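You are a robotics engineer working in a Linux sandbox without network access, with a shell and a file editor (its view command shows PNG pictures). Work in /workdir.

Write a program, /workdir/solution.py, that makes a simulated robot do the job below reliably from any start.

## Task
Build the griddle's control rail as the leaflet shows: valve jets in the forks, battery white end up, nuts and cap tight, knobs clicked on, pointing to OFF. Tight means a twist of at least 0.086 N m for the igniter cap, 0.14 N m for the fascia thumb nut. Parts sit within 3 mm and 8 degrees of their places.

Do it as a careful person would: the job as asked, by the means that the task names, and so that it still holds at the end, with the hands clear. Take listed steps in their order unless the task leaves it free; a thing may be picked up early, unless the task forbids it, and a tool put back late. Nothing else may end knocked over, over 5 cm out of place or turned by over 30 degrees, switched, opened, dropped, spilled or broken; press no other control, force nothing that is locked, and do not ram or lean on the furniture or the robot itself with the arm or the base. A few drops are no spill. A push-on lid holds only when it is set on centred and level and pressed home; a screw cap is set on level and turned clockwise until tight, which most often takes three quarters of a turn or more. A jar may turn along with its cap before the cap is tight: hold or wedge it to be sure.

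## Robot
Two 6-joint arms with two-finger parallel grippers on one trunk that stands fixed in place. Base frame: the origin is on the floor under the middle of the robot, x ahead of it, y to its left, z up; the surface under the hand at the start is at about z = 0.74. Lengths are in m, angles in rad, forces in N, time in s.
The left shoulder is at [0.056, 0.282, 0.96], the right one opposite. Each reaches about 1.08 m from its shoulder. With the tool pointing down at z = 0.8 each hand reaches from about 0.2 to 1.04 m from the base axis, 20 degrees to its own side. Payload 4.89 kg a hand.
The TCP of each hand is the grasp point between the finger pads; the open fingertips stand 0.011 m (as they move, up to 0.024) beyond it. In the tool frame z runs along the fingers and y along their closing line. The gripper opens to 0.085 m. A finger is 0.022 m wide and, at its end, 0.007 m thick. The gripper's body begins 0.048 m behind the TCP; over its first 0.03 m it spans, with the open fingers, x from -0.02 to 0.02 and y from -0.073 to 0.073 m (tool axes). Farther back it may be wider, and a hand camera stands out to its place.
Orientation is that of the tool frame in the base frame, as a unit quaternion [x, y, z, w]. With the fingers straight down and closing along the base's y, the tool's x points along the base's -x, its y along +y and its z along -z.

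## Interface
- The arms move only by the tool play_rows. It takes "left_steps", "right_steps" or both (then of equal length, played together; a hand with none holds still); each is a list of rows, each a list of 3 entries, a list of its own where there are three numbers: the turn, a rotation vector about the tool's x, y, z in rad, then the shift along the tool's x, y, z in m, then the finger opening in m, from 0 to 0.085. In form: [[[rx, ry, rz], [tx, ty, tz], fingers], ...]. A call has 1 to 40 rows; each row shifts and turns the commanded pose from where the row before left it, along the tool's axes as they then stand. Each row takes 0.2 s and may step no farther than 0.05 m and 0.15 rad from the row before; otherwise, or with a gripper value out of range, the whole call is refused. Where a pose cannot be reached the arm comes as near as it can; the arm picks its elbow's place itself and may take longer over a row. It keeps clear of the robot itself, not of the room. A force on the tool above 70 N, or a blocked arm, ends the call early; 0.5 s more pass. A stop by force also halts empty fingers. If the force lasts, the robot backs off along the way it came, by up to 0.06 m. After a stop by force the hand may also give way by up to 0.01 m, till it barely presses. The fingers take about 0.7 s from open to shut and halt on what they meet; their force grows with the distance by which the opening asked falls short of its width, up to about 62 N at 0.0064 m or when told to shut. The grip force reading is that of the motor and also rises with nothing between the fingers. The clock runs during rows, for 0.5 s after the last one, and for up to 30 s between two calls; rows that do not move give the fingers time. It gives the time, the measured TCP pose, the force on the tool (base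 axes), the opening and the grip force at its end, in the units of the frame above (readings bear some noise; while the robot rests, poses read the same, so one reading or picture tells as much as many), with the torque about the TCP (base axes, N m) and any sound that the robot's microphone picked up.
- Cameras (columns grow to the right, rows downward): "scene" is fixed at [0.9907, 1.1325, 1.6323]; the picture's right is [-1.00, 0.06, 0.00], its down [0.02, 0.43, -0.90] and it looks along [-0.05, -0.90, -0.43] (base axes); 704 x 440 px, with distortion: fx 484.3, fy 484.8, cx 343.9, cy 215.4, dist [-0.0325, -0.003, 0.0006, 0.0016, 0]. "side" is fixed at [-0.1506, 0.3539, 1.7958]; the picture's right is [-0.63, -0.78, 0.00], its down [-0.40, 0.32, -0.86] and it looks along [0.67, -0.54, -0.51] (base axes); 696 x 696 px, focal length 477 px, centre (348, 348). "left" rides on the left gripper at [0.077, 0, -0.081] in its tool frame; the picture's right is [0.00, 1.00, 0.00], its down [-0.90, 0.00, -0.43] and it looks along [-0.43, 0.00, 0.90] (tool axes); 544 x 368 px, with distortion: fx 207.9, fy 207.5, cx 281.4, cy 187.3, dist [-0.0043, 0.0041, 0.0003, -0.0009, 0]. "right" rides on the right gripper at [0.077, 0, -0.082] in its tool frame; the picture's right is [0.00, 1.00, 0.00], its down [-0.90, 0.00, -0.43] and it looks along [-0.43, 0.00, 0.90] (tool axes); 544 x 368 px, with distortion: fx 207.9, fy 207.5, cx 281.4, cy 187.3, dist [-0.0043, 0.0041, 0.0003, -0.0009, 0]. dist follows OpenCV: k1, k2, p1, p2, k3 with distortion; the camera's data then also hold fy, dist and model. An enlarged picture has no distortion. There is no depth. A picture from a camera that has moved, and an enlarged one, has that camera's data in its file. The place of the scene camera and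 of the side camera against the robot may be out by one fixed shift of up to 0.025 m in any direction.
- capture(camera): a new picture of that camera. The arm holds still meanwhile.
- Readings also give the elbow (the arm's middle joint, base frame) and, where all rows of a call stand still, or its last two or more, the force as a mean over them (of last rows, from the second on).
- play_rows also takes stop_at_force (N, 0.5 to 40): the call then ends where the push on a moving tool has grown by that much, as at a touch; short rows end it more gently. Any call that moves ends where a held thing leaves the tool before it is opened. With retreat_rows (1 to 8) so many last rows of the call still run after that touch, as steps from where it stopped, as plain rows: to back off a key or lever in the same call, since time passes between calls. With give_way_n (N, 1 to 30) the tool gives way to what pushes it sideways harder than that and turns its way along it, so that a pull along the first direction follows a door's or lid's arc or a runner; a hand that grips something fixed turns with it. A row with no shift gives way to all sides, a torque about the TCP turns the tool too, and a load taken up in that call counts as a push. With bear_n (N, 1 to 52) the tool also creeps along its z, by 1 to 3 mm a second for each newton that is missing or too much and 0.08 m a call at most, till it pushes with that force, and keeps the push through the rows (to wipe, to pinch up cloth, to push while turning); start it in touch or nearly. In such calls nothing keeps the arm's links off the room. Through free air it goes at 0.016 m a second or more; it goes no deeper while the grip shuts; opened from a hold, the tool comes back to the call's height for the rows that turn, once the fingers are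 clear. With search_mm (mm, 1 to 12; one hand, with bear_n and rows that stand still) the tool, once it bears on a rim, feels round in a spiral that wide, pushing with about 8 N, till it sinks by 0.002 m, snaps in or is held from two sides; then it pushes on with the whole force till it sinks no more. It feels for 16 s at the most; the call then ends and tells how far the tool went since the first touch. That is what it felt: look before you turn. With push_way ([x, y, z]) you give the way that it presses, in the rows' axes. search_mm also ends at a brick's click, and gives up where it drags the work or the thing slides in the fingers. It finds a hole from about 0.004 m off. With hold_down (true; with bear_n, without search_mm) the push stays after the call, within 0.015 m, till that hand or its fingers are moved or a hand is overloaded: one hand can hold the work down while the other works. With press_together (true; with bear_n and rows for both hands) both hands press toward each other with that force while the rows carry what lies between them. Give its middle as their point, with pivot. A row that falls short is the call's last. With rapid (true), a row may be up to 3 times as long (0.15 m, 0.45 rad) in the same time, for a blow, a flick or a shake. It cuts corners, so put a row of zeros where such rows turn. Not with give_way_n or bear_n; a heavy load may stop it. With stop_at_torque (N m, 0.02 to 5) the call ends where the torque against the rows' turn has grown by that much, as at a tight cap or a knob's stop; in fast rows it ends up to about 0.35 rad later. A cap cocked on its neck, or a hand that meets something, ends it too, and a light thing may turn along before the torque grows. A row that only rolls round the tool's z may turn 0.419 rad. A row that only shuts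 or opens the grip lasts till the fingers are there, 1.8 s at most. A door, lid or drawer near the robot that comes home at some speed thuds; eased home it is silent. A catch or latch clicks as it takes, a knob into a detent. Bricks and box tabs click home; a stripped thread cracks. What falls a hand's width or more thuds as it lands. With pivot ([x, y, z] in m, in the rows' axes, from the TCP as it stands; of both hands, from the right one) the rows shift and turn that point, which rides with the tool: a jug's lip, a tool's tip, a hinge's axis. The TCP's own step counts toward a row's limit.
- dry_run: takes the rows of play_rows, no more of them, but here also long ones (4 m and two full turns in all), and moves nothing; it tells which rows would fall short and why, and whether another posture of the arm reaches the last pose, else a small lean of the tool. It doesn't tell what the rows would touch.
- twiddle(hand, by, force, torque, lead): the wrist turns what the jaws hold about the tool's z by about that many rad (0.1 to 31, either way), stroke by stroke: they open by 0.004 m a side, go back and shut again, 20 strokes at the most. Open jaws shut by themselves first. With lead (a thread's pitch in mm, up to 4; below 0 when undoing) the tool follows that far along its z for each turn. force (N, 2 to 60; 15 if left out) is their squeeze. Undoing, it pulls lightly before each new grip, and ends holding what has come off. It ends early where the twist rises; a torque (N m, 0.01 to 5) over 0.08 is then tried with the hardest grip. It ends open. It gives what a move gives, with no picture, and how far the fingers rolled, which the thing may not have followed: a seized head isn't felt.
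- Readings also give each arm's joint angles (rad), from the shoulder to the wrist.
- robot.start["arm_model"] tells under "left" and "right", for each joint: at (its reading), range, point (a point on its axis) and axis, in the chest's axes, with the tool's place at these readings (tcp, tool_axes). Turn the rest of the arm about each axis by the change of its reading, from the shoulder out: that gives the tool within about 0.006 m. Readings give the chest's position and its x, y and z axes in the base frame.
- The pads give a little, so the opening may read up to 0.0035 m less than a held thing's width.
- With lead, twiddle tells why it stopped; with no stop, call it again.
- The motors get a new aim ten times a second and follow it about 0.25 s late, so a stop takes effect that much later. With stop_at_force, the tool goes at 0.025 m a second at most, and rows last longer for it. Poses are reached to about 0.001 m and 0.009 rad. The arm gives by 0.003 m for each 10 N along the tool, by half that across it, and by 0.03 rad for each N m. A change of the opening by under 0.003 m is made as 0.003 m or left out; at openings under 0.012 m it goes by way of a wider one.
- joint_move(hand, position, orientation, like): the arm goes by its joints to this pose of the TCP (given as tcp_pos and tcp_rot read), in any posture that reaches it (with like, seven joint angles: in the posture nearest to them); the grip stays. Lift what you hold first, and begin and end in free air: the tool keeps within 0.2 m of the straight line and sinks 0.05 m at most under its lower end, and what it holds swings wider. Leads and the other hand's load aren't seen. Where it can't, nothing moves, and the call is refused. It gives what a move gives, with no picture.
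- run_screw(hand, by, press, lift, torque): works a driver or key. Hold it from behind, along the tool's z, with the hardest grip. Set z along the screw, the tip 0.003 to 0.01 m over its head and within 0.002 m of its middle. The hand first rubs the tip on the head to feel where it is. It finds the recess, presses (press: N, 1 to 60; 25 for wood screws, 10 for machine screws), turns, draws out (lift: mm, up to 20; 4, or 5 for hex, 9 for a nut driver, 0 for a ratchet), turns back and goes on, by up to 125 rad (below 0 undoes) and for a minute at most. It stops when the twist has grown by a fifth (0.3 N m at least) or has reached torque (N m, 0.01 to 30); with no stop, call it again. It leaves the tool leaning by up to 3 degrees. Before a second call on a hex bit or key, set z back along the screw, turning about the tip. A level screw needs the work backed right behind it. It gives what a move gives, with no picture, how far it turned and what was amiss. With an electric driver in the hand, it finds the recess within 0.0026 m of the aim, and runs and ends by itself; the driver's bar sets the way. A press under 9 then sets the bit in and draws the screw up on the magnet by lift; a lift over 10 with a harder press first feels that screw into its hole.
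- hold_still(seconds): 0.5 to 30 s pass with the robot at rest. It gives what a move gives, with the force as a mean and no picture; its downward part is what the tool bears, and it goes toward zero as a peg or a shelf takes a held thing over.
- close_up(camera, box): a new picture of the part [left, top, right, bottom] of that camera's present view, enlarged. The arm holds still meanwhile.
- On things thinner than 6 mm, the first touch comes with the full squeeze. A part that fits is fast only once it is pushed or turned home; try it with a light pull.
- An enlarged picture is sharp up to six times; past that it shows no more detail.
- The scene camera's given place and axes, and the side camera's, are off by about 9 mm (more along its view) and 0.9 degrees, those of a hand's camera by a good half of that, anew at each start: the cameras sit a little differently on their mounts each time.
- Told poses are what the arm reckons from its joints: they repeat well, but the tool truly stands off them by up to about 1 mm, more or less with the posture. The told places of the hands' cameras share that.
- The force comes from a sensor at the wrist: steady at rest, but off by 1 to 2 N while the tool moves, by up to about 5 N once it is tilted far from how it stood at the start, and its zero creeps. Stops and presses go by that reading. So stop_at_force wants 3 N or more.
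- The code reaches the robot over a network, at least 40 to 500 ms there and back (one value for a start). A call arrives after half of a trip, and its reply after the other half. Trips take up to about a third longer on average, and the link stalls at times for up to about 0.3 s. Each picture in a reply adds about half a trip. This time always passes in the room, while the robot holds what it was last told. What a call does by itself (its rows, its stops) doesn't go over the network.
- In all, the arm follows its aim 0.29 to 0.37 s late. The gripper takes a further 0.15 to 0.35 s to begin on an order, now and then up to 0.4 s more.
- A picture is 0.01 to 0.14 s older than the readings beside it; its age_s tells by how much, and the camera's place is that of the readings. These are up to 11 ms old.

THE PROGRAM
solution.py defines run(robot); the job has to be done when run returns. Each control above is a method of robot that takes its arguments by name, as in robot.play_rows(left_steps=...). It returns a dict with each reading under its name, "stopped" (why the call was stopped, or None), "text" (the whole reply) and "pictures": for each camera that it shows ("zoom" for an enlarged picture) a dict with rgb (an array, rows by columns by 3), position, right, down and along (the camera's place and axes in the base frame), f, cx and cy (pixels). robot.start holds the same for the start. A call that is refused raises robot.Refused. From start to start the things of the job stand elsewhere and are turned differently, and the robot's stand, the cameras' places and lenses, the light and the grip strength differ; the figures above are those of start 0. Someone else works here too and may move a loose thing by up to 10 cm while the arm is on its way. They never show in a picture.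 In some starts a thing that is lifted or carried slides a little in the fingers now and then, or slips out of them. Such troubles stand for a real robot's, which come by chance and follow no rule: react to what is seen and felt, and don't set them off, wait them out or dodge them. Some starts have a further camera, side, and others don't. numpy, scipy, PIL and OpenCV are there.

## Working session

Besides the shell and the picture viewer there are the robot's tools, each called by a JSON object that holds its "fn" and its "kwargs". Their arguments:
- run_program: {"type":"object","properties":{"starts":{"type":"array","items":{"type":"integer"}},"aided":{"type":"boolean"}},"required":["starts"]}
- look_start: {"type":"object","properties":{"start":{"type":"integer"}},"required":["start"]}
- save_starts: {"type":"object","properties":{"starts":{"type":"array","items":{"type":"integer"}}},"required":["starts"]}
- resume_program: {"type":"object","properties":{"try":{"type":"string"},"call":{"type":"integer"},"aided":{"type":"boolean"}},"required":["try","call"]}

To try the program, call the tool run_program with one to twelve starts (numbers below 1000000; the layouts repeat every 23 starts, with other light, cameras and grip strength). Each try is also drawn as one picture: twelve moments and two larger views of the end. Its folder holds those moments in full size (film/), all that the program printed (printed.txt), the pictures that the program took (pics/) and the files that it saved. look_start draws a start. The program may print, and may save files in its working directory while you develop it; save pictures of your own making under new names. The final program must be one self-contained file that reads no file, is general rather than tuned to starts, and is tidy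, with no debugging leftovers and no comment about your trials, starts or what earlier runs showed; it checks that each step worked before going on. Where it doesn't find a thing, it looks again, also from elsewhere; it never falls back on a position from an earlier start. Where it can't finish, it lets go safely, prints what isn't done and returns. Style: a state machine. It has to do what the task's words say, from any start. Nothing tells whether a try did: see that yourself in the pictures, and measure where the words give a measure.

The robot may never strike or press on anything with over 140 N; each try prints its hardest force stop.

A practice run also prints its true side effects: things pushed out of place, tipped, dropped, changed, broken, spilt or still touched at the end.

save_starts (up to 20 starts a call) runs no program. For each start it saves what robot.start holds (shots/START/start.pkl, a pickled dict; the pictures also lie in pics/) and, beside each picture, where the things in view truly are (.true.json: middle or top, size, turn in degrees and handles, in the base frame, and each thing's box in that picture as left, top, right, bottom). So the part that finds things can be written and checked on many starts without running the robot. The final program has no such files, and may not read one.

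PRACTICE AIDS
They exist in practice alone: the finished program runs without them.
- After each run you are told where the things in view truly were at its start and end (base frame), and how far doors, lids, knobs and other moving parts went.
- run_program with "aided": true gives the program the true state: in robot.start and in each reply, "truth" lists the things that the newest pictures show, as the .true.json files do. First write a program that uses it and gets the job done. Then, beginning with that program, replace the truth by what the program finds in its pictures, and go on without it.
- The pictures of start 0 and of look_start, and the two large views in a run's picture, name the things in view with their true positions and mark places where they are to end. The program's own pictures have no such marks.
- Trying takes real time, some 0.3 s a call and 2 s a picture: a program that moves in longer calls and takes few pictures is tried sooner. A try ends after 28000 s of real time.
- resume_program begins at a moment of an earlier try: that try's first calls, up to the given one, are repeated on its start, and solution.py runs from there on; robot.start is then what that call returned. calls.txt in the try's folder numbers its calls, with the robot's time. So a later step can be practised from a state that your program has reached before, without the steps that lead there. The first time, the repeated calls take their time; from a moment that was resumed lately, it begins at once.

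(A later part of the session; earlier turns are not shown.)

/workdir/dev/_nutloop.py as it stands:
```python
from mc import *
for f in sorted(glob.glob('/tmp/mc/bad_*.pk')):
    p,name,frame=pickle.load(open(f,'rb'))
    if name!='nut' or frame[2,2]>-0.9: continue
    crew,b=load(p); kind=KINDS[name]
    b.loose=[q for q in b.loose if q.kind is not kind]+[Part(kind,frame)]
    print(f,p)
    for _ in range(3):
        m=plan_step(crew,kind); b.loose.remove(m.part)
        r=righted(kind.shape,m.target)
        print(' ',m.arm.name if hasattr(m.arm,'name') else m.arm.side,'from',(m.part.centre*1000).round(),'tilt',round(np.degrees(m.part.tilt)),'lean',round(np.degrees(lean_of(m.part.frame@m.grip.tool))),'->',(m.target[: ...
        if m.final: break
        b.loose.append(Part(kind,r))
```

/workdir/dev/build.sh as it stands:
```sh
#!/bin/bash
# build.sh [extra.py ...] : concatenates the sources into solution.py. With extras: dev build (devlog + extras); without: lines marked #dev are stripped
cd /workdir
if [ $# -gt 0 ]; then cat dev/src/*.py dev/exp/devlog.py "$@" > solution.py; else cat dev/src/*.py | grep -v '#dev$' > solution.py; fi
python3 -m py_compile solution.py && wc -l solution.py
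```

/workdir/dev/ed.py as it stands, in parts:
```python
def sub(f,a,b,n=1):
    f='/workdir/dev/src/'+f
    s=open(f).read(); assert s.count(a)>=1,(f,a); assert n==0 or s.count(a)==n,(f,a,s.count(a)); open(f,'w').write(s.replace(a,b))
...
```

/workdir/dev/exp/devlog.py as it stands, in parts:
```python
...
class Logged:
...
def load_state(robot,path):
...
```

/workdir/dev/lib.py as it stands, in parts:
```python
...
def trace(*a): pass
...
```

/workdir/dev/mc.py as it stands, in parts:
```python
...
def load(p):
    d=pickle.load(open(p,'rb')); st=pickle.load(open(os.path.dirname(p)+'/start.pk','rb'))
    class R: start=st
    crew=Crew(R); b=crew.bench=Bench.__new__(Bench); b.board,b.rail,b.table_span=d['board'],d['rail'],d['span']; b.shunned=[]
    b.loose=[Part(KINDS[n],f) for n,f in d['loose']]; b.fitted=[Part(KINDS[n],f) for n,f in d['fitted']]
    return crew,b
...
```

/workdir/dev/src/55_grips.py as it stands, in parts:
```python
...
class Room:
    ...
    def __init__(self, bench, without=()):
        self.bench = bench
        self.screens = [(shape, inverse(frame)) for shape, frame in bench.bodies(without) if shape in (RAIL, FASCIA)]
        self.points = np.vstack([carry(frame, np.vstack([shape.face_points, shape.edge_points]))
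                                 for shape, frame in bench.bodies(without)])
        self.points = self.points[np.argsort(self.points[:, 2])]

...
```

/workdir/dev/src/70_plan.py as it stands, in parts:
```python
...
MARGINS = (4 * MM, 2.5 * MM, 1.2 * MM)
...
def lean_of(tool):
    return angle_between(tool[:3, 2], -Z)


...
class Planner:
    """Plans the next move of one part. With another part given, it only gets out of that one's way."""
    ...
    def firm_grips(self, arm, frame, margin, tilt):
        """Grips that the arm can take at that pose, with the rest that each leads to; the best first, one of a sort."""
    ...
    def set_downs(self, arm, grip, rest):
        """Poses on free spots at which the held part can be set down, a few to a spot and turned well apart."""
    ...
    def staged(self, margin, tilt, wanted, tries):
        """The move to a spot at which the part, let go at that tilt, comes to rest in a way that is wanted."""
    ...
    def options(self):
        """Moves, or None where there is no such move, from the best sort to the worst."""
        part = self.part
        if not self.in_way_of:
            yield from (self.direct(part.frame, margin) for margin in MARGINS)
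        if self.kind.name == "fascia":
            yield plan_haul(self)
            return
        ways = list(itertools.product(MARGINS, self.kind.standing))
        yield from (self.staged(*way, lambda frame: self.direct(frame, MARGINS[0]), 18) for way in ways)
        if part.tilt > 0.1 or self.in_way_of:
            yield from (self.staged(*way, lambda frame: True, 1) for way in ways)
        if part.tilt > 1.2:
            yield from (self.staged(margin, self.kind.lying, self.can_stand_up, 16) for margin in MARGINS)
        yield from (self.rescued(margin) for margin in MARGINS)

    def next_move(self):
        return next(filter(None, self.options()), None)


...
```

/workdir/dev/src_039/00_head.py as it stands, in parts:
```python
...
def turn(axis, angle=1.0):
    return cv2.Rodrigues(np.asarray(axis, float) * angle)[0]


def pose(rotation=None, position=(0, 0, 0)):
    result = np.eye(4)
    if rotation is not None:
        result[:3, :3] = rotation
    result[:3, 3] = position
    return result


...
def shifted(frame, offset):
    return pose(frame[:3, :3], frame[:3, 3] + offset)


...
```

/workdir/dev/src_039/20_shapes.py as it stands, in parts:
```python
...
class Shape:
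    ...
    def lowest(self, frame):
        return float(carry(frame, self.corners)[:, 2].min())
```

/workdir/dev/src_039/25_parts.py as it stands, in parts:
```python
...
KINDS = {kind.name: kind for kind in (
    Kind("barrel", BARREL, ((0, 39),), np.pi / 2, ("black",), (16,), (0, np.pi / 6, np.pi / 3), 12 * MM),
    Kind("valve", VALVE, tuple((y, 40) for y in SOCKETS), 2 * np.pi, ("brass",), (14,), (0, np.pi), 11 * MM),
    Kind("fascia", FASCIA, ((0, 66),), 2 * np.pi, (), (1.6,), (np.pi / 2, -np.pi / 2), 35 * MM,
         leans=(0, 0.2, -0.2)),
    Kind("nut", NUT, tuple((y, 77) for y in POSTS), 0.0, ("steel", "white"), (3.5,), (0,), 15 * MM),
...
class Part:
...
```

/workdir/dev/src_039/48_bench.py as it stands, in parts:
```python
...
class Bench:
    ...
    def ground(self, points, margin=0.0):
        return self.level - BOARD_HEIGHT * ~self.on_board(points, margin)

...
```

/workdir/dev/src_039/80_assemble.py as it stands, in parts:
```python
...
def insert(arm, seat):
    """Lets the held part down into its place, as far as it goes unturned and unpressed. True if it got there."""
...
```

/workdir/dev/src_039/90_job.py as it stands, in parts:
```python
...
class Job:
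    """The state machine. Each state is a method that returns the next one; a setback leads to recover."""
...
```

```bash
cd /workdir/dev; cat > _nutloop2.py <<'E'
from mc import *
f='/tmp/mc/bad_0_1798515989.pk'
p,name,frame=pickle.load(open(f,'rb'))
crew,b=load(p); kind=KINDS[name]
frame=pose(turn(Y,np.pi),[0.681,0.034,0]); frame=shifted(frame,(b.ground(frame[None,:3,3])[0]-kind.shape.lowest(frame))*Z)
part=Part(kind,frame)
b.loose=[q for q in b.loose if q.kind is not kind]+[part]
P=Planner(crew,part)
arm=crew.arms[0]
G=list(itertools.islice(P.firm_grips(arm,frame,MARGINS[0],np.pi/2),4))
g,r=G[0]
for x in itertools.islice(P.set_downs(arm,g,r),8): print(x[:3,3].round(3),'axis yaw',np.degrees(np.arctan2(x[1,2],x[0,2])).round(),'tool',(x@g.tool)[:3,2].round(2),(x@g.tool)[:3,0].round(2))
for yaw in range(0,360,30):
    x=pose(turn(Z,np.radians(yaw))@turn(Y,np.pi/2),[0.687,0.038,0]); x=shifted(x,(b.ground(x[None,:3,3])[0]-kind.shape.lowest(x))*Z)
    t=time.time()
    print(yaw,[[(round(np.degrees(lean_of(x@g.tool))),round(g.bearing*1e3,1),(x@g.tool)[2,0].round(2)) for g,r in itertools.islice(P.firm_grips(a,x,MARGINS[0],0),2)] for a in crew.arms],time.time()-t,flush=True)
E
OMP_NUM_THREADS=1 timeout 400 python3 _nutloop2.py 0 0; cat src/10_kin.py
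```

```text
[0.687 0.038 0.768] axis yaw -30.0 tool [ 0.61 -0.35 -0.71] [-0.61  0.35 -0.71]
[0.7   0.063 0.768] axis yaw -30.0 tool [ 0.61 -0.35 -0.71] [-0.61  0.35 -0.71]
[0.675 0.063 0.768] axis yaw -30.0 tool [ 0.61 -0.35 -0.71] [-0.61  0.35 -0.71]
[0.7   0.013 0.768] axis yaw -30.0 tool [ 0.61 -0.35 -0.71] [-0.61  0.35 -0.71]
[0.7   0.088 0.768] axis yaw -30.0 tool [ 0.61 -0.35 -0.71] [-0.61  0.35 -0.71]
[0.675 0.013 0.768] axis yaw -30.0 tool [ 0.61 -0.35 -0.71] [-0.61  0.35 -0.71]
[0.725 0.101 0.768] axis yaw -30.0 tool [ 0.61 -0.35 -0.71] [-0.61  0.35 -0.71]
[0.725 0.013 0.768] axis yaw -30.0 tool [ 0.61 -0.35 -0.71] [-0.61  0.35 -0.71]
0 [[], []] 0.7317302227020264
30 [[], []] 0.9635987281799316
60 [[], []] 0.8130762577056885
90 [[(45, np.float64(6.4), np.float64(0.71)), (30, np.float64(10.5), np.float64(-0.5))], [(30, np.float64(10.5), np.float64(-0.5))]] 0.6818146705627441
120 [[(45, np.float64(6.4), np.float64(0.71)), (30, np.float64(10.5), np.float64(-0.5))], [(45, np.float64(6.4), np.float64(0.71)), (30, np.float64(10.5), np.float64(-0.5))]] 0.5403099060058594
150 [[(45, np.float64(7.6), np.float64(-0.71)), (45, np.float64(6.4), np.float64(0.71))], [(45, np.float64(7.6), np.float64(-0.71)), (45, np.float64(6.4), np.float64(0.71))]] 0.6158287525177002
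180 [[(45, np.float64(7.6), np.float64(-0.71)), (45, np.float64(6.4), np.float64(0.71))], [(45, np.float64(7.6), np.float64(-0.71)), (45, np.float64(6.4), np.float64(0.71))]] 0.6684677600860596
210 [[(45, np.float64(7.6), np.float64(-0.71)), (45, np.float64(6.4), np.float64(0.71))], [(45, np.float64(7.6), np.float64(-0.71)), (30, np.float64(10.5), np.float64(-0.5))]] 0.7373995780944824
240 [[(45, np.float64(6.4), np.float64(0.71)), (30, np.float64(10.5), np.float64(-0.5))], [(45, np.float64(6.4), np.float64(0.71)), (30, np.float64(10.5), np.float64(-0.5))]] 0.9095323085784912
270 [[(45, np.float64(6.4), np.float64(0.71)), (30, np.float64(10.5), np.float64(-0.5))], [(45, np.float64(6.4), np.float64(0.71)), (30, np.float64(10.5), np.float64(-0.5))]] 0.8558859825134277
300 [[], []] 1.3750078678131104
330 [[], []] 0.9376482963562012


# --------------------------------------------------------------------------
# Kinematics
# --------------------------------------------------------------------------

class Kinematics:
    """Closed-form joint angles of one arm, in the posture family it starts in."""

    JOINTS = [0, 1, 3, 4, 5, 6]
    MARGINS = np.array([0.1, 0.1, 0.17, 0.1, 0.1, 0.06])

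    def __init__(self, start, hand):
        model = start["arm_model"][hand]
        chest = pose(np.array(start["chest axes"]).T, start["chest position"])
        self.points = carry(chest, model["point"])[self.JOINTS]
        self.axes = np.array([unit(chest[:3, :3] @ model["axis"][j]) for j in self.JOINTS])
        self.zero = np.array(model["at"])[self.JOINTS]
        self.range = np.array(model["range"])[self.JOINTS]
        self.tool = chest[:3, :3] @ np.array(model["tool_axes"]).T
        self.base, self.normal, self.wrist_axis = self.points[0], self.axes[1], self.axes[4]
        self.ahead = unit(np.cross(self.normal, Z))
        tcp = carry(chest, model["tcp"])
        self.length = (tcp - self.points[4]) @ self.tool[:, 2]
        wrist = tcp - self.length * self.tool[:, 2]
        self.aside = (wrist - self.base) @ self.normal
        self.overhang = (wrist - self.points[3]) @ self.wrist_axis
        self.handedness = np.sign(np.cross(self.normal, self.tool[:, 2]) @ self.wrist_axis)
        self.upper = self._flat(self.points[2] - self.points[1])
        self.fore = self._flat(self.points[3] - self.points[2])

    def _flat(self, vector):
        return complex(vector @ self.ahead, vector[2])

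    def _wrist(self, position, direction):
        """All joints but the last, and the tool's axes with the last one at its reference."""
        reach = position - self.length * direction - self.base
        radius = np.hypot(reach[0], reach[1])
        if radius < 2 * abs(self.aside):
            return None
        pan = wrap(np.arctan2(reach[1], reach[0]) - np.arcsin(self.aside / radius)
                   - np.arctan2(self.ahead[1], self.ahead[0]))
        back = turn(Z, -pan)
        reach, direction = back @ reach, back @ direction
        axis = self.handedness * np.cross(self.normal, direction)
        if np.linalg.norm(axis) < 0.25:
            return None
        axis = unit(axis)
        span = self._flat(self.base + reach - self.overhang * axis - self.points[1])
        upper, fore = abs(self.upper), abs(self.fore)
        cosine = (abs(span) ** 2 - upper ** 2 - fore ** 2) / (2 * upper * fore)
        if abs(cosine) >= 1:
            return None
        bend = np.arccos(cosine)
        lift = np.angle(self.upper / span * (upper + fore * np.exp(-1j * bend)))
        elbow = bend - np.angle(self.upper / self.fore)
        pitch = angle_about(self.normal, self.wrist_axis, axis)
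        pitched = turn(self.normal, pitch) @ self.tool
        yaw = angle_about(axis, pitched[:, 2], direction)
        changes = [pan * self.axes[0, 2], lift, elbow,
                   (pitch - lift - elbow) * (self.axes[3] @ self.normal), yaw, 0.0]
        return self.zero + changes, back.T @ turn(axis, yaw) @ pitched

    def joints(self, tool):
        """The joint angles for a tool pose, or None where it is out of reach."""
        found = self._wrist(tool[:3, 3], tool[:3, 2])
        if found is None:
            return None
        angles, axes = found
        sense = np.sign(self.axes[5] @ self.tool[:, 2])
        angles[5] = wrap(angles[5] + sense * angle_about(tool[:3, 2], axes[:, 0], tool[:3, 0]))
        inside = (angles > self.range[:, 0] + self.MARGINS) & (angles < self.range[:, 1] - self.MARGINS)
        return angles if inside.all() else None

    def reaches(self, *tools):
        return all(self.joints(tool) is not None for tool in tools)

    def knuckles(self, tool):
        """The middles of the three wrist joints at a pose within reach."""
        normal = turn(self.axes[0], self._wrist(tool[:3, 3], tool[:3, 2])[0][0] - self.zero[0]) @ self.normal
        last = tool[:3, 3] - self.length * tool[:3, 2]
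        middle = last - self.overhang * unit(self.handedness * np.cross(normal, tool[:3, 2]))
        return np.array([last, middle, middle - self.aside * normal])

    def roll(self, tool):
        """The last joint's angle for a pose, which may lie a little out of reach."""
        _, axes = self.drawn_in(tool[:3, 3], tool[:3, 2])
        sense = np.sign(self.axes[5] @ self.tool[:, 2])
        return wrap(self.zero[5] + sense * angle_about(tool[:3, 2], axes[:, 0], tool[:3, 0]))

    def drawn_in(self, position, direction):
        """The nearest place toward the shoulder that the arm reaches, with the tool's reference axes."""
        inward = unit((self.base - position) * [1, 1, 0])
        for distance in np.arange(0, 0.4, 0.003):
            found = self._wrist(position + distance * inward, direction)
            if found is not None and found[0][2] > self.range[2, 0] + self.MARGINS[2]:
                return position + distance * inward, found[1]
        raise Setback("a pose on the way is out of reach")

    def rolled(self, position, direction, roll):
        """The reachable pose at or near a place, with the last joint at the given angle."""
        position, axes = self.drawn_in(position, direction)
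        sense = np.sign(self.axes[5] @ self.tool[:, 2])
        return pose(turn(direction, sense * (roll - self.zero[5])) @ axes, position)
```

```bash
cd /workdir/dev; python3 - <<'E'
import sys; sys.path.insert(0,'/workdir/dev')
from ed import *
sub('70_plan.py','''        if part.tilt > 1.2:
            yield from (self.staged(margin, self.kind.lying, self.can_stand_up, 16) for margin in MARGINS)
''','''        for margin in MARGINS * (part.tilt > 1.2):
            yield self.staged(margin, self.kind.lying, self.can_stand_up, 16)
            if part.tilt > 2.4:
                yield self.staged(margin, self.kind.lying, lambda frame: True, 1)
''')
E
sed -i 's/for margin in MARGINS \* (part.tilt > 1.2):/for margin in MARGINS if part.tilt > 1.2 else ():/' src/70_plan.py
sed -i 's/for _ in range(3):/for _ in range(6):/; s/m=plan_step(crew,kind);/t=time.time(); m=plan_step(crew,kind); print(round(time.time()-t),end=" ",flush=True);/' _nutloop.py
OMP_NUM_THREADS=1 timeout 500 python3 -u _nutloop.py 0 0; cat exp/devlog.py;  grep -n "MOVE\|SETBACK\|SAVED" ../runs/037_start117/log.txt | sed -n 12,22p
```

```text
/tmp/mc/bad_0_1798515798.pk /workdir/runs/037_start135/state6.pk
42   -1 from [ 768. -143.  758.] tilt 180 lean 30 -> [ 757. -175.  770.] tilt 90 lean 60 righted 90 0.004 False
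1   -1 from [ 757. -168.  770.] tilt 90 lean 33 -> [ 757. -168.  754.] tilt 0 lean 60 righted 0 0.004 False
0   1 from [ 757. -168.  762.] tilt 0 lean 0 -> [845. 179. 829.] tilt 0 lean 0 righted 0 0.004 True
/tmp/mc/bad_0_1798515873.pk /workdir/runs/038_start150/state7.pk
23   -1 from [590. -25. 746.] tilt 180 lean 45 -> [682. -72. 767.] tilt 90 lean 45 righted 90 0.0025 False
0   -1 from [682. -80. 767.] tilt 90 lean 45 -> [694. -92. 754.] tilt 0 lean 45 righted 0 0.004 False
0   -1 from [694. -92. 762.] tilt 0 lean 0 -> [ 793. -162.  829.] tilt 0 lean 0 righted 0 0.004 True
/tmp/mc/bad_0_1798515989.pk /workdir/runs/039_start167/state7.pk
208   -1 from [ 717. -199.  759.] tilt 180 lean 45 -> [ 712. -182.  768.] tilt 90 lean 45 righted 90 0.004 False
31   -1 from [ 719. -178.  768.] tilt 90 lean 21 -> [ 682. -171.  764.] tilt 90 lean 15 righted 90 0.004 False
1   -1 from [ 682. -178.  764.] tilt 90 lean 45 -> [719. -91. 755.] tilt 0 lean 45 righted 0 0.004 False
0   -1 from [719. -91. 762.] tilt 0 lean 0 -> [795.  78. 830.] tilt 0 lean 0 righted 0 0.004 True
/tmp/mc/bad_1_1798515664.pk /workdir/runs/037_start135/state6.pk
61   1 from [ 783. -209.  758.] tilt 180 lean 45 -> [ 725. -226.  767.] tilt 90 lean 45 righted 90 0.004 False
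1   -1 from [ 732. -230.  767.] tilt 90 lean 30 -> [ 744. -230.  754.] tilt 0 lean 60 righted 0 0.004 False
0   -1 from [ 744. -230.  762.] tilt 0 lean 0 -> [ 844. -211.  829.] tilt 0 lean 0 righted 0 0.004 True

# ---- dev only ----
import pickle, re, time as _time, os as _os
np.set_printoptions(precision=4, suppress=True, linewidth=200)
_log=open('log.txt','w',buffering=1); _n=[0]
def trace(*a): print(f'[{_n[0]}]',*[round(float(x),4) if isinstance(x,(float,np.floating)) else x for x in a],file=_log)
def tw(a,b): return np.r_[np.degrees(turn_between(a,b)),1000*(b[:3,3]-a[:3,3])].round(2)
def describe(p):
    if p is None: return 'none'
    return f"{p.kind.name} {np.round(carry(p.frame,(p.kind.shape.corners.min(0)+p.kind.shape.corners.max(0))/2)*1000,1)} yaw {np.degrees(np.arctan2(p.frame[1,0],p.frame[0,0])):.1f} tilt {np.degrees(p.tilt):.1f} s {p.score:.2f}"
class Logged:
    def __init__(s,r): s.r=r; s.start=r.start; s.Refused=r.Refused; s.truth=r.start.get('truth'); pickle.dump({**r.start,'pictures':{h:{**r.start['pictures'][h],'rgb':np.zeros(r.start['pictures'][h]['rgb'].shape[:2]+(0,))} for h in HANDS if h in r.start.get('pictures',{})}},open('start.pk','wb'))
    def __getattr__(s,name):
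        f=getattr(s.r,name)
        def g(**k):
            _n[0]+=1; r=f(**k)
            if 'truth' in r: s.truth=r['truth']
            h=k.get('hand') or k.get('camera') or ('left' if 'left_steps' in k else 'right')
            o={a:b for a,b in k.items() if not a.endswith('_steps') and a not in('hand','camera','push_way')}
            if name in('close_up','capture'): trace('   *',name,h,f"t={r.get('time')}"); return r
            loud=name!='play_rows' or o or r['stopped']
            txt=' | '.join(l for l in r['text'].splitlines() if l and not l.startswith(('left_','right_','time','chest','truth','left joints allow','right joints allow')))
            trace('   >' if loud else '   .',name if name!='play_rows' else len(k.get(h+'_steps',[])),h[0],o or '',np.round(np.array(r[h+'_tcp_pos'])*1000,1),'F',np.round(r[h+'_ft_force'],1),'M',np.round(r[h+'_moment'],2),'w',r[h+'_opening'],re.sub(r'head pan, tilt: \[[^]]*\]|; the commanded pose[^|]*','',txt)[:500])
            return r
        return g
def save_state(crew,name='state.pk',**more):
    b=crew.bench
    pickle.dump(dict(board=b.board,rail=b.rail,span=b.table_span,loose=[(p.kind.name,p.frame) for p in b.loose],fitted=[(p.kind.name,p.frame) for p in b.fitted],
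        cams=[(a.camera.mount,a.camera.correction,a.camera.gains,a.camera.focal,a.camera.middle,a.camera.size) for a in crew.arms],kin=[a.kinematics.__dict__ for a in crew.arms],call=_n[0],**more),open(name,'wb'))
    trace('SAVED',name)
def load_state(robot,path):
    s=pickle.load(open(path,'rb')); crew=Crew.__new__(Crew); crew.arms=[]; crew.surveys=1
    rep=robot.hold_still(seconds=0.5)
    for h,c,k in zip(HANDS,s['cams'],s['kin']):
        a=Arm.__new__(Arm); a.robot,a.hand,a.reply=robot,h,rep; a.kinematics=Kinematics.__new__(Kinematics); a.kinematics.__dict__=k
        a.aim,a.doubt,a.opening,a.side,a.held=a.tool,1.0,min(a.width,WIDE_OPEN),(1 if h=='left' else -1),None; a.heard=''; a.off_centre=0.0
        a.camera=Camera.__new__(Camera); a.camera.mount,a.camera.correction,a.camera.gains,a.camera.focal,a.camera.middle,a.camera.size=c; crew.arms.append(a)
    b=crew.bench=Bench.__new__(Bench); b.board,b.rail,b.table_span=s.get('board',s['rail']),s['rail'],s['span']
    b.shunned=[]; b.loose=[Part(KINDS[n],f) for n,f in s['loose']]; b.fitted=[Part(KINDS[n],f) for n,f in s['fitted']]
    _n[0]=s['call']+1
    return crew,s
def snap(name,view,items):
    im=view.rgb.copy()
    for k,(shape,frame) in enumerate(items):
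        e=Edges.of(shape,frame,view,items[:k]+items[k+1:]).seek(0.7*MM)
        for p,s in zip(e.pixels,e.support()): cv2.circle(im,tuple(np.round(p*16).astype(int)),14,(0,255,0) if s>0.5 else (255,0,255),-1,cv2.LINE_AA,4)
    cv2.imwrite(f'{name}_{_n[0]}.jpg',im[...,::-1])
def truth_of(robot,*names):
    trace('truth',[(t['name'],t['centre'],t.get('yaw'),t.get('tilt'),t.get('foot_top_z')) for t in robot.truth or [] if any(n in t['name'] for n in names)])
def hh(arm,seat): return round(1000*height_over(arm,seat),2), (1000*((arm.tool@arm.held.frame)[:2,3]-seat[:2,3])).round(2), np.degrees(turn_between(seat,arm.tool@arm.held.frame)).round(2)

def keep(name,view,**k):
    c=view.camera
    pickle.dump(dict(png=cv2.imencode('.png',view.rgb)[1],told=view.told,focal=view.focal,middle=view.middle,opening=view.opening,cam=(c.mount,c.correction,c.gains,c.focal,c.middle,c.size),**k),open(f'{name}_{_n[0]}.pk','wb'))
356:[204] MOVE fascia [ 926.1 -114.2  758.4] yaw 0.0 tilt 0.0 s 0.89 ('right', True, 0.004) [ 0.796  -0.1138  0.819 ]
451:[254] SAVED state6.pk
453:[254] MOVE nut [627.3 -84.8 747.6] yaw 72.6 tilt 0.0 s 0.81 ('right', True, 0.004) [ 0.7969 -0.3092  0.83  ]
507:[285] SAVED state7.pk
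509:[285] MOVE nut [665.3  -9.9 759.8] yaw 57.7 tilt 0.0 s 0.73 ('left', True, 0.004) [0.7964 0.0814 0.83  ]
523:[294] SETBACK the nut slipped from the fingers
638:[375] SETBACK no loose nut is known
799:[492] MOVE nut [660.3  22.3 759.5] yaw 100.6 tilt 180.0 s 0.58 ('left', False, 0.004) [0.6838 0.0431 0.7663]
826:[510] SETBACK no loose nut is known
936:[586] MOVE nut [702.9 -78.7 770.3] yaw -170.7 tilt 109.6 s 0.50 ('left', False, 0.004) [0.6863 0.1047 0.7678]
941:[588] SETBACK the nut is not where it was
```

```bash
cd /workdir/dev; cat > exp/flip.py <<'E'
def resumed(robot, path):
    robot = Logged(robot)
    crew, s = load_state(robot, path)
    job = Job.__new__(Job); real = Crew
    globals()['Crew'] = lambda r: crew
    job.__init__(robot); globals()['Crew'] = real
    return job
_plan_step = plan_step
_flipped = set()
def plan_step(crew, kind):
    n = len(crew.bench.fitted)
    nuts = sorted((p for p in crew.bench.loose if p.kind is kind), key=lambda p: -p.tilt)
    if kind.name != 'nut' or not nuts: return _plan_step(crew, kind)
    part = nuts[0]; P = Planner(crew, part)
    if part.tilt > 2.4: _flipped.add(n)
    if n in _flipped:
        return P.next_move() or _plan_step(crew, kind)
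    trace('INJECT flip')
    can = lambda f: any(next(P.firm_grips(a, f, MARGINS[0], np.pi), None) for a in crew.arms)
    if part.tilt > 1.2:
        m = P.staged(MARGINS[0], np.pi, lambda f: True, 1) or P.staged(MARGINS[0], np.pi / 2, can, 6)
    else:
        m = P.staged(MARGINS[0], np.pi / 2, can, 3) or P.staged(MARGINS[0], np.pi / 2, lambda f: True, 1)
    return m or _plan_step(crew, kind)
def run(robot):
    exec(open('/workdir/dev/exp/deck_cfg.txt').read(), globals())
    job = resumed(robot, STATE)
    look = job.look_round
    first = [FIRST]
    def look_round():
        if first[0]:
            first[0] = False
            return job.choose
        return look()
    job.look_round = look_round
    tick = job.tick_off
    def tick_off():
        r = tick()
        return r if len(job.crew.bench.fitted) < UNTIL else None
    job.tick_off = tick_off
    job.run()
E
cat > exp/deck_cfg.txt <<'E'
STATE='/workdir/runs/039_start161/state6.pk'; UNTIL=8; FIRST=True
E
./build.sh dev/exp/flip.py; grep -h "SAVED state6" ../runs/039_start161/log.txt; for r in ../runs/039*; do echo $r $(grep -h "SAVED state6" $r/log.txt) $(grep -c slipped $r/log.txt); done
```

```text
2993 solution.py
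[248] SAVED state6.pk
../runs/039_start161 [248] SAVED state6.pk 0
../runs/039_start162 [246] SAVED state6.pk 0
../runs/039_start164 [377] SAVED state6.pk 3
../runs/039_start165 [263] SAVED state6.pk 1
../runs/039_start167 [243] SAVED state6.pk 0
../runs/039_start169 [228] SAVED state6.pk 0
../runs/039_start171 [226] SAVED state6.pk 0
../runs/039_start175 [261] SAVED state6.pk 2
../runs/039_start177 [233] SAVED state6.pk 0
../runs/039_start178 [232] SAVED state6.pk 0
../runs/039_start180 [259] SAVED state6.pk 0
../runs/039_start183 [289] SAVED state6.pk 0
```

{"fn": "resume_program", "kwargs": {"try": "039_start161", "call": 248, "aided": true}}

```text
start 161: the program ran to its end; ended at 2073 s after 463 calls; force stops 0; side effects: none; picture: runs/040_start161/film.png
truly, at the start (base frame, m): gas valve middle [0.934, 0.297, 0.783], turned -42.0 degrees; gas valve middle [0.751, 0.214, 0.783], turned 58.0 degrees; gas valve middle [0.658, 0.285, 0.783], turned 84.0 degrees; gas valve middle [0.839, 0.268, 0.783], turned 95.0 degrees; igniter barrel middle [0.699, 0.148, 0.778], turned -30.0 degrees; igniter battery middle [0.636, 0.017, 0.765], turned -115.0 degrees; control fascia middle [0.925, -0.065, 0.757], turned -90.0 degrees; burner knob middle [0.744, -0.505, 0.753], turned 88.0 degrees; burner knob middle [0.67, -0.471, 0.765], turned 120.0 degrees; burner knob middle [0.894, -0.357, 0.765], turned -160.0 degrees; burner knob middle [0.772, -0.454, 0.765], turned -91.0 degrees; igniter cap middle [0.608, -0.164, 0.754], turned -98.0 degrees; fascia thumb nut middle [0.631, -0.22, 0.747], turned 64.0 degrees; fascia thumb nut middle [0.67, -0.247, 0.759], turned -84.0 degrees; gas rail middle [0.795, -0.052, 0.798], turned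 -90.0 degrees
truly, at the end (base frame, m): gas valve middle [0.81, -0.145, 0.823], turned -89.0 degrees; gas valve middle [0.81, 0.08, 0.823], turned -91.0 degrees; gas valve middle [0.81, 0.015, 0.823], turned -89.0 degrees; gas valve middle [0.81, -0.21, 0.823], turned -89.0 degrees; igniter barrel middle [0.795, -0.065, 0.818], turned -90.0 degrees; igniter battery middle [0.636, 0.017, 0.765], turned -115.0 degrees; control fascia middle [0.796, -0.065, 0.824], turned -90.0 degrees; burner knob middle [0.744, -0.505, 0.753], turned 88.0 degrees; burner knob middle [0.671, -0.471, 0.765], turned 120.0 degrees; burner knob middle [0.894, -0.357, 0.765], turned -160.0 degrees; burner knob middle [0.773, -0.454, 0.765], turned -91.0 degrees; igniter cap middle [0.608, -0.164, 0.754], turned -98.0 degrees; fascia thumb nut middle [0.795, -0.26, 0.837], turned -4.0 degrees; fascia thumb nut middle [0.796, 0.13, 0.837], turned -89.0 degrees; gas rail middle [0.795, -0.052, 0.798], turned -90.0 degrees; griddle board middle [0.81, -0.065, 0.753], turned -90.0 degrees
truly, parts that move: white spares box lid flap turns from 90 (shut) to 0 (open) degrees: 0 at the start, 0 to 0 on the way, 0 at the end
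pick: the fingers met something on the way to the nut
choose: moving parts about leads nowhere
pick: the nut stands on its head
set_down: the spot for setting a part down is not free
set_down: the spot for setting a part down is not free
set_down: the spot for setting a part down is not free
```

```bash
cd /workdir/runs/040_start161; grep "MOVE\|SETBACK\|DONE\|INJECT\|refound\|shut\|HAVE nut\|hold " log.txt | cut -c1-200
```

```text
[249] INJECT flip
[249] MOVE nut [ 630.6 -220.9  747.6] yaw 51.4 tilt 0.0 s 0.00 ('right', False, 0.004) [ 0.7119 -0.235   0.7691]
[251] refound nut [ 630.  -219.8  747.5] yaw 50.7 tilt 0.0 s 0.75 [-0.5697  1.1622 -0.1109]
[254] SETBACK the fingers met something on the way to the nut
[272] HAVE nut [ 669.6 -247.9  759.4] yaw 27.8 tilt 0.0 s 0.00
[272] HAVE nut [ 630.6 -220.9  747.5] yaw 76.2 tilt 0.0 s 0.88
[272] INJECT flip
[272] MOVE nut [ 630.6 -220.9  747.5] yaw 76.2 tilt 0.0 s 0.88 ('right', False, 0.004) [ 0.712  -0.235   0.7691]
[274] refound nut [ 629.2 -220.8  747.3] yaw 77.1 tilt 0.0 s 0.64 [-1.3658  0.0493 -0.1926]
[278] shut 0.0213 0.022
[281] hold 0.86 0.89 0.86 [-0.04  0.02  2.59 -0.82 -0.92 -0.56] [-0.83 -0.92 -0.55]
[290] INJECT flip
[290] MOVE nut [ 709.1 -231.1  763.6] yaw -60.3 tilt 90.0 s 0.79 ('right', False, 0.004) [ 0.7013 -0.2243  0.7636]
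[292] refound nut [ 709.1 -231.1  763.5] yaw -69.1 tilt 89.8 s 0.74 [ 0.0154 -0.0336 -0.0546]
[296] shut 0.0213 0.022
[299] hold 0.9 0.91 0.9 [-0.    0.02 -0.61 -0.36 -0.29  1.53] [ 0.48 -0.33  0.48]
[308] INJECT flip
[308] MOVE nut [ 707.9 -229.   763.6] yaw 150.0 tilt 90.0 s 0.76 ('right', False, 0.004) [ 0.7013 -0.2243  0.7636]
[310] refound nut [ 708.1 -228.8  763.6] yaw -23.6 tilt 90.4 s 0.70 [ 0.2589  0.1541 -0.0208]
[314] shut 0.0213 0.0216
[317] hold 0.9 0.91 0.9 [ 0.    0.02 -1.07 -2.22  0.    0.46] [-1.01 -0.05 -0.98]
[326] INJECT flip
[326] MOVE nut [ 707.5 -228.6  763.5] yaw 149.1 tilt 90.0 s 0.72 ('right', False, 0.004) [ 0.7013 -0.2243  0.7636]
[328] refound nut [ 707.6 -228.2  763.5] yaw -27.9 tilt 90.4 s 0.76 [ 0.1149  0.3389 -0.0185]
[332] shut 0.0213 0.022
[335] hold 0.9 0.92 0.9 [-0.    0.02 -0.7  -1.98  0.    0.61] [-0.92 -0.05 -0.67]
[344] INJECT flip
[344] MOVE nut [ 708.6 -227.5  763.5] yaw 148.8 tilt 90.0 s 0.74 ('right', False, 0.004) [ 0.708  -0.2283  0.773 ]
[346] refound nut [ 708.3 -227.3  763.5] yaw -39.5 tilt 90.2 s 0.76 [-0.3144  0.1943  0.0009]
[350] shut 0.0213 0.022
[353] hold 0.86 0.86 0.86 [-0.01  0.01 -0.18 -0.78  0.1   1.02] [-0.03  0.06  0.05]
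[362] MOVE nut [ 707.7 -229.9  759.3] yaw 100.6 tilt 180.0 s 0.71 ('right', False, 0.004) [ 0.7042 -0.1964  0.7702]
[364] refound nut [ 707.9 -229.9  759.2] yaw 100.2 tilt 180.0 s 0.79 [ 0.2128 -0.0015 -0.0294]
[368] shut 0.0213 0.022
[371] hold 0.82 0.82 0.82 [ 0.01 -0.01 -0.17 -0.07  0.07 -0.36] [-0.2   0.08 -0.16]
[380] MOVE nut [ 705.5 -202.9  763.6] yaw -60.6 tilt 90.0 s 0.76 ('right', False, 0.004) [ 0.7148 -0.1994  0.7636]
[382] refound nut [ 705.5 -203.2  763.5] yaw -51.4 tilt 90.1 s 0.70 [ 0.044  -0.3006 -0.0085]
[386] shut 0.0213 0.022
[389] hold 0.86 0.89 0.86 [ 0.    0.01  0.54 -1.77 -0.03  0.59] [-0.8  -0.08 -0.57]
[398] MOVE nut [ 709.9 -204.6  763.6] yaw -149.8 tilt 90.0 s 0.79 ('right', False, 0.004) [ 0.7081 -0.2157  0.7547]
[400] refound nut [ 708.6 -205.7  763.4] yaw -105.6 tilt 90.1 s 0.78 [-1.3102 -1.0855 -0.2012]
[404] shut 0.0213 0.0216
[407] hold 0.79 0.83 0.79 [ 0.01  0.02 -0.67 -4.6   0.31  6.56] [0.03 0.08 0.46]
[412] SETBACK moving parts about leads nowhere
[426] HAVE nut [ 669.6 -247.9  759.4] yaw 27.8 tilt 0.0 s 0.00
[426] HAVE nut [ 707.9 -215.5  761.4] yaw 120.5 tilt 0.0 s 0.00
[426] MOVE nut [ 669.6 -247.9  759.4] yaw 27.8 tilt 0.0 s 0.00 ('left', True, 0.004) [0.7962 0.1294 0.8299]
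[429] refound nut [ 670.5 -248.3  759.4] yaw 28.2 tilt 0.0 s 0.77 [ 0.8454 -0.4579 -0.0249]
[433] shut 0.0213 0.0216
[436] hold 0.85 0.87 0.85 [-0.03  0.01 -0.12 -0.86 -1.32  0.14] [-0.47 -1.32 -0.35]
[459] DONE nut
[459] INJECT flip
[459] MOVE nut [ 707.9 -215.5  761.4] yaw 120.5 tilt 0.0 s 0.00 ('right', False, 0.004) [ 0.7159 -0.2158  0.7691]
[462] refound nut [ 707.1 -217.   761.4] yaw 119.9 tilt 0.0 s 0.61 [-0.8046 -1.4872 -0.0535]
[462] SETBACK the nut stands on its head
[480] HAVE nut [ 708.  -217.7  759.5] yaw 91.9 tilt 0.0 s 0.77
[480] INJECT flip
[480] MOVE nut [ 708.  -217.7  759.5] yaw 91.9 tilt 0.0 s 0.77 ('right', False, 0.004) [ 0.7159 -0.2158  0.768 ]
[482] refound nut [ 708.1 -217.1  759.4] yaw 91.7 tilt 0.0 s 0.72 [ 0.0591  0.6324 -0.0784]
[486] shut 0.0213 0.022
[489] hold 0.89 0.9 0.89 [ 0.    0.   -0.36 -0.47 -0.05 -0.54] [-0.54 -0.05 -0.45]
[498] INJECT flip
[498] MOVE nut [ 709.2 -215.4  763.6] yaw 0.3 tilt 90.0 s 0.81 ('right', False, 0.004) [ 0.7042 -0.2089  0.7636]
[500] refound nut [ 709.  -215.3  763.6] yaw -179.3 tilt 90.3 s 0.73 [-0.1772  0.097  -0.0277]
[504] shut 0.0213 0.0216
[507] hold 0.85 0.92 0.92 [ 1.4   1.51 -0.42 -1.17  0.07  1.46] [-0.09  0.01  0.03]
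[516] INJECT flip
[516] MOVE nut [ 707.4 -215.7  763.4] yaw 119.5 tilt 90.0 s 0.77 ('right', False, 0.004) [ 0.708  -0.2158  0.7725]
[518] refound nut [ 707.4 -215.1  763.4] yaw 42.8 tilt 90.0 s 0.76 [ 0.027   0.6145 -0.0026]
[522] shut 0.0213 0.022
[525] hold 0.78 0.85 0.85 [ 0.08 -1.57 -0.88 -1.86  0.07  0.32] [-1.04  0.02 -0.74]
[534] MOVE nut [ 707.8 -215.8  759.3] yaw -171.5 tilt 180.0 s 0.73 ('right', False, 0.004) [ 0.708  -0.2235  0.7702]
[536] refound nut [ 707.3 -216.1  759.2] yaw -171.4 tilt 180.0 s 0.71 [-0.5012 -0.2693 -0.0884]
[540] shut 0.0213 0.022
[543] hold 0.83 0.85 0.83 [-0.01  0.   -0.07 -1.07 -0.08  0.31] [-0.6  -0.1  -0.37]
[546] SETBACK the spot for setting a part down is not free
[570] HAVE nut [ 708.6 -216.8  759.3] yaw 93.7 tilt 180.0 s 0.70
[570] MOVE nut [ 708.6 -216.8  759.3] yaw 93.7 tilt 180.0 s 0.70 ('right', False, 0.004) [ 0.708  -0.2235  0.7702]
[572] refound nut [ 708.7 -216.7  759.3] yaw 93.6 tilt 180.0 s 0.77 [ 0.0982  0.1402 -0.0213]
[576] shut 0.0213 0.022
[579] hold 0.83 0.87 0.83 [-0.02  0.03  0.64  0.32 -0.05 -0.39] [ 0.04 -0.03  0.  ]
[582] SETBACK the spot for setting a part down is not free
[606] HAVE nut [ 708.5 -215.8  759.4] yaw 170.3 tilt 180.0 s 0.71
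[606] MOVE nut [ 708.5 -215.8  759.4] yaw 170.3 tilt 180.0 s 0.71 ('right', False, 0.004) [ 0.708  -0.2235  0.7702]
[608] refound nut [ 708.3 -215.7  759.3] yaw 170.3 tilt 180.0 s 0.72 [-0.2317  0.0894 -0.0513]
[612] shut 0.0213 0.022
[615] hold 0.82 0.85 0.82 [-0.02  0.01  0.57 -1.3  -0.08 -0.36] [-1.05 -0.09 -0.71]
[618] SETBACK the spot for setting a part down is not free
[642] HAVE nut [ 709.6 -217.8  759.4] yaw -153.6 tilt 180.0 s 0.72
[642] MOVE nut [ 709.6 -217.8  759.4] yaw -153.6 tilt 180.0 s 0.72 ('left', False, 0.004) [ 0.6763 -0.2743  0.768 ]
[645] refound nut [ 710.3 -218.2  759.4] yaw -152.3 tilt 180.0 s 0.79 [ 0.6718 -0.4112 -0.0668]
[649] shut 0.0213 0.0216
[652] hold 0.89 0.89 0.89 [-0.    0.   -0.71 -2.36 -0.39 -0.05] [-1.35 -0.39 -1.22]
[661] MOVE nut [ 683.5 -277.4  763.4] yaw 150.5 tilt 90.0 s 0.70 ('right', False, 0.004) [ 0.6956 -0.2782  0.7553]
[665] refound nut [ 683.  -276.3  763.4] yaw -23.9 tilt 90.2 s 0.77 [-0.4958  1.1189  0.0097]
[669] shut 0.0213 0.022
[672] hold 0.85 0.86 0.85 [-0.   -0.01 -0.14 -2.07  0.03  0.97] [-0.88 -0.02 -0.57]
[677] MOVE nut [ 695.3 -278.   762. ] yaw 90.1 tilt 0.0 s 0.00 ('right', True, 0.004) [ 0.7946 -0.2608  0.8299]
[679] refound nut [ 693.8 -280.1  761.9] yaw 89.0 tilt 0.0 s 0.68 [-1.5679 -2.1055 -0.0917]
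[683] shut 0.0213 0.022
[686] hold 0.9 0.9 0.9 [ 0.02 -0.01  0.18 -1.45  0.14  3.05] [0.48 0.04 0.55]
[692] hold 0.87 0.87 0.87 [-0.01 -0.01  0.09 -1.9   0.11  2.43] [-0.1   0.02  0.09]
[711] DONE nut
```

```bash
cd /workdir/runs/040_start161; awk -F'[][]' '$2>=534 && $2<=549' log.txt | cut -c1-260;  awk -F'[][]' '$2>=368 && $2<=376' log.txt | cut -c1-260; awk -F'[][]' '$2>=249 && $2<=255' log.txt | cut -c1-260; ls pics | tail -5
```

```text
[534]    * close_up right t=None
[534] inspect [ 0.7079 -0.2155  0.7647] ['nut'] nut [ 707.8 -215.8  759.3] yaw -171.5 tilt 180.0 s 0.73
[534] STATE choose
[534] MOVE nut [ 707.8 -215.8  759.3] yaw -171.5 tilt 180.0 s 0.73 ('right', False, 0.004) [ 0.708  -0.2235  0.7702]
[534] STATE pick
[535]    . 9 r  [ 671.9 -231.5  838.6] F [1.3 2.1 1.9] M [-0.26  0.27 -0.02] w 0.0324 
[536]    * close_up right t=None
[536] refound nut [ 707.3 -216.1  759.2] yaw -171.4 tilt 180.0 s 0.71 [-0.5012 -0.2693 -0.0884]
[537]    . 2 r  [ 673.2 -229.8  833.4] F [0.6 1.8 2.7] M [-0.24  0.22 -0.01] w 0.0324 
[538]    > 13 r {'stop_at_force': 5} [ 701.3 -217.7  781.7] F [0.8 1.6 2.1] M [-0.2   0.23  0.  ] w 0.0324 
[539]    . 2 r  [ 701.1 -217.7  781.6] F [1.  1.4 2.1] M [-0.18  0.25  0.02] w 0.0324 
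[540]    . 1 r  [ 701.1 -217.7  781.5] F [0.9 1.3 2. ] M [-0.17  0.22  0.02] w 0.022 
[540] shut 0.0213 0.022
[541]    > 7 r {'stop_at_force': 11} [ 701.  -217.9  810.8] F [1.3 2.3 1.5] M [-0.27  0.26 -0.05] w 0.022 
[541] STATE set_down
[542]    . 20 r  [ 708.3 -238.5  805.9] F [5.6 0.  2.3] M [-0.14  0.38  0.76] w 0.022 
[543]    * close_up right t=None
[543] hold 0.83 0.85 0.83 [-0.01  0.   -0.07 -1.07 -0.08  0.31] [-0.6  -0.1  -0.37]
[543] off centre right -0.7847
[544]    . 2 r  [ 709.1 -238.   801. ] F [ 5.5 -0.1  2.6] M [-0.16  0.37  0.75] w 0.022 
[545]    > 4 r {'stop_at_force': 4} [ 709.2 -238.   796.8] F [ 4.6 -0.3  1.4] M [-0.03  0.33  0.65] w 0.022 stopped in row 3 (right hand): the force on the tool changed by as much as was asked
[546]    . 2 r  [ 708.2 -238.6  807.5] F [ 4.8 -0.6  1.7] M [-0.03  0.33  0.64] w 0.022 
[546] SETBACK the spot for setting a part down is not free
[546] STATE recover
[547]    > hold_still r {'seconds': 0.5} [ 708.1 -238.5  807.5] F [ 5.  -0.8  1.7] M [-0.01  0.35  0.67] w 0.022 
[548]    . 1 r  [ 708.1 -238.5  807.5] F [ 4.8 -0.7  1.8] M [-0.04  0.32  0.64] w 0.022 
[549]    . 7 r  [ 707.9 -238.3  857.5] F [ 5.  -0.8  1.5] M [0.02 0.33 0.66] w 0.022 
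[368]    . 1 r  [ 707.6 -223.3  781.4] F [-1.9 -0.6  1.3] M [ 0.08 -0.18  0.17] w 0.022 
[368] shut 0.0213 0.022
[369]    > 7 r {'stop_at_force': 11} [ 707.4 -223.2  810.9] F [-1.9 -0.5  0.3] M [ 0.02 -0.2   0.14] w 0.022 
[369] STATE set_down
[370]    . 25 r  [ 695.6 -183.2  806. ] F [-2.3 -0.8  3.7] M [0.39 0.12 0.37] w 0.022 
[371]    * close_up right t=None
[371] hold 0.82 0.82 0.82 [ 0.01 -0.01 -0.17 -0.07  0.07 -0.36] [-0.2   0.08 -0.16]
[371] off centre right -0.7169
[372]    . 2 r  [ 696.4 -184.1  801.4] F [-2.5 -0.2  3.5] M [0.31 0.11 0.37] w 0.022 
[373]    > 4 r {'stop_at_force': 4} [ 696.6 -184.   782.1] F [-2.3 -0.5  3.5] M [0.35 0.12 0.36] w 0.022 
[374]    > 11 r {'stop_at_force': 3} [ 696.5 -184.   773.9] F [-2.2 -1.   4. ] M [0.37 0.09 0.41] w 0.022 stopped in row 11 (right hand): the force on the tool changed by as much as was asked
[375]    . 1 r  [ 696.5 -184.   773.9] F [-2.7 -0.8  4. ] M [0.38 0.09 0.42] w 0.0335 
[376]    . 4 r  [ 668.3 -135.6  806.4] F [-2.5 -0.5  3.7] M [0.34 0.09 0.37] w 0.0335 
[249] STATE look_round
[249] STATE choose
[249] INJECT flip
[249] MOVE nut [ 630.6 -220.9  747.6] yaw 51.4 tilt 0.0 s 0.00 ('right', False, 0.004) [ 0.7119 -0.235   0.7691]
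[249] STATE pick
[250]    . 18 r  [ 586.  -186.2  814. ] F [-1.3  0.7  3.1] M [0.09 0.13 0.12] w 0.0324 
[251]    * close_up right t=None
[251] refound nut [ 630.  -219.8  747.5] yaw 50.7 tilt 0.0 s 0.75 [-0.5697  1.1622 -0.1109]
[252]    . 2 r  [ 588.8 -186.6  811.2] F [-1.8  0.6  2.9] M [0.08 0.06 0.16] w 0.0324 
[253]    > 12 r {'stop_at_force': 5} [ 620.8 -211.9  769.8] F [-2.   0.5  3.2] M [0.09 0.09 0.17] w 0.0324 stopped in row 12 (right hand): the force on the tool changed by as much as was asked
[254]    . 3 r  [ 585.5 -184.6  814.8] F [-1.4  0.   2.3] M [0.11 0.05 0.18] w 0.0324 
[254] SETBACK the fingers met something on the way to the nut
[254] STATE recover
[255]    > hold_still r {'seconds': 0.5} [ 585.6 -184.6  814.8] F [-1.4  0.1  2.4] M [0.11 0.07 0.16] w 0.0324 
746_zoom.png
752_zoom.json
752_zoom.png
773_zoom.json
773_zoom.png
```

```bash
cd /workdir/dev; cat src/48_bench.py | sed -n 1,108p; grep -n "shun" src/*.py
```

```text
# --------------------------------------------------------------------------
# The bench: what is known to be where
# --------------------------------------------------------------------------

class Bench:
    """The table, the board with the rail, and the parts found so far."""

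    def __init__(self, board, rail, views):
        self.board, self.rail = board, rail
        self.loose, self.fitted = [], []
        self.shunned = []  # tool poses at which a grip has failed
        self.table_span = self._table_span(views)

    def _table_span(self, views):
        grid = Grid(shifted(self.board, -BOARD_HEIGHT * Z), (-0.4, 0.21), (-0.9, 0.9), 0.004)
        x, y = grid.local[..., 0], grid.local[..., 1]
        top = within(x, y, BOARD_SPAN, 0.012)
        for view in views:
            colours, shown = grid.lay(view, colours_of(view.balanced()))
            alike = likeness(colours)
            top |= shown & (alike[MATERIALS.index("wood")] > alike[MATERIALS.index("other")] + 2.5)
        rows = ndimage.binary_closing(top[:, np.abs(y[0]) < 0.4].mean(axis=1) > 0.5, iterations=2)
        columns = ndimage.binary_closing(top[np.abs(x[:, 0]) < 0.14].mean(axis=0) > 0.4, iterations=2)
        spans = []
        for inside, places in ((rows, x[:, 0]), (columns, y[0])):
            runs, _ = ndimage.label(inside)
            run = places[runs == runs[np.abs(places).argmin()]]
            spans.append((run.min() / MM, run.max() / MM))
        return spans

    @property
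    def level(self):
        return self.board[2, 3]

    def local(self, points):
        return carry(inverse(self.board), points)

    def over(self, spans, points, margin):
        local = self.local(points)
        return within(local[..., 0], local[..., 1], spans, margin)

    def on_board(self, points, margin=0.0):
        return self.over(BOARD_SPAN, points, margin)

    def on_table(self, points, margin=0.0):
        return self.over(self.table_span, points, margin)

    def ground(self, points, margin=0.0):
        return self.level - BOARD_HEIGHT * ~self.on_board(points, margin)

    @property
    def cover(self):
        """The fascia, once it is on the rail."""
        return next((part for part in self.fitted if part.kind.name == "fascia"), None)

    @property
    def deck(self):
        """The spans, in the rail's frame, and the level of the top of what is built so far."""
        return (FASCIA_SPAN, self.cover.frame[2, 3] + FASCIA_TOP) if self.cover else (BAR_SPAN, self.level + BAR_TOP)

    def footing(self, points):
        """The level on which things at those points would rest: the table, the board or the deck."""
        (spans, top), (x, y, _) = self.deck, carry(inverse(self.rail), points).T
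        return np.where(within(x, y, spans, -2 * MM) & (points[:, 2] > top - 8 * MM), top, self.ground(points, -MM))

    def clearance(self, shape, frame):
        """How far a shape floats above its footing."""
        points = carry(frame, np.vstack([shape.corners, shape.edge_points]))
        return float(np.min(points[:, 2] - self.footing(points)))

    def shuns(self, tool):
        return any(gap(tool, failed) < 6 * MM and np.abs(np.diag(failed[:3, :3].T @ tool[:3, :3])).min() > 0.9
                   for failed in self.shunned)

    def bodies(self, without=()):
        """Everything that stands on the table or the board, as shapes with their poses."""
        return ([(RAIL, self.rail), (STANDS, self.board)]
                + [part.body for part in self.loose + self.fitted if part not in without])

    def assembly(self):
        return [(RAIL, self.rail)] + [part.body for part in self.fitted]

    def move_assembly(self, motion):
        """Takes note that the rail, which only stands on the board, has slid with all that is on it."""
        rail = flattened(motion @ self.rail, self.level)
        for part in self.fitted:
            part.frame = rail @ inverse(self.rail) @ part.frame
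        self.rail = rail

    def missing(self, kind):
        return max(len(kind.places) - sum(part.kind is kind for part in self.loose + self.fitted), 0)

    def admit(self, doubtful):
        """Makes up for missing parts with the likeliest of some doubtful ones; a failed grip counts against one."""
        def likelihood(part):
            return part.score - 0.05 * sum(np.linalg.norm(tool[:3, 3] - part.centre) < 0.04 for tool in self.shunned)

        for part in sorted(doubtful, key=likelihood, reverse=True):
            apart = all(np.linalg.norm(part.centre - other.centre) > 0.012 for other in self.loose)
            if apart and self.missing(part.kind):
                self.loose.append(part)

    def open_seats(self, kind):
        seats = [self.rail @ pose(None, (0, y * MM, z * MM)) for y, z in kind.places]
        return [seat for seat in seats if not any(part.kind is kind and gap(part.frame, seat) < 0.02
                                                  for part in self.fitted)]
src/48_bench.py:13:        self.shunned = []  # tool poses at which a grip has failed
src/48_bench.py:73:    def shuns(self, tool):
src/48_bench.py:75:                   for failed in self.shunned)
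src/48_bench.py:98:            return part.score - 0.05 * sum(np.linalg.norm(tool[:3, 3] - part.centre) < 0.04 for tool in self.shunned)
src/55_grips.py:142:        return (not self.bench.shuns(tool)
src/70_plan.py:203:    bench.shunned.clear()
src/75_handle.py:48:    """Looks at the part again from just above it, takes it and lifts it. The grip is shunned unless all that works."""
src/75_handle.py:50:    bench.shunned.append(part.frame @ grip.tool)
src/75_handle.py:56:    tool = bench.shunned.pop()
src/75_handle.py:58:        bench.shunned.append(tool)
src/77_haul.py:81:    holds = [[hold for hold in end_holds(arm, start, bench) if not bench.shuns(start @ hold)
src/77_haul.py:120:            bench.shunned.append(part.frame @ hold)
src/77_haul.py:141:            bench.shunned += tools
```

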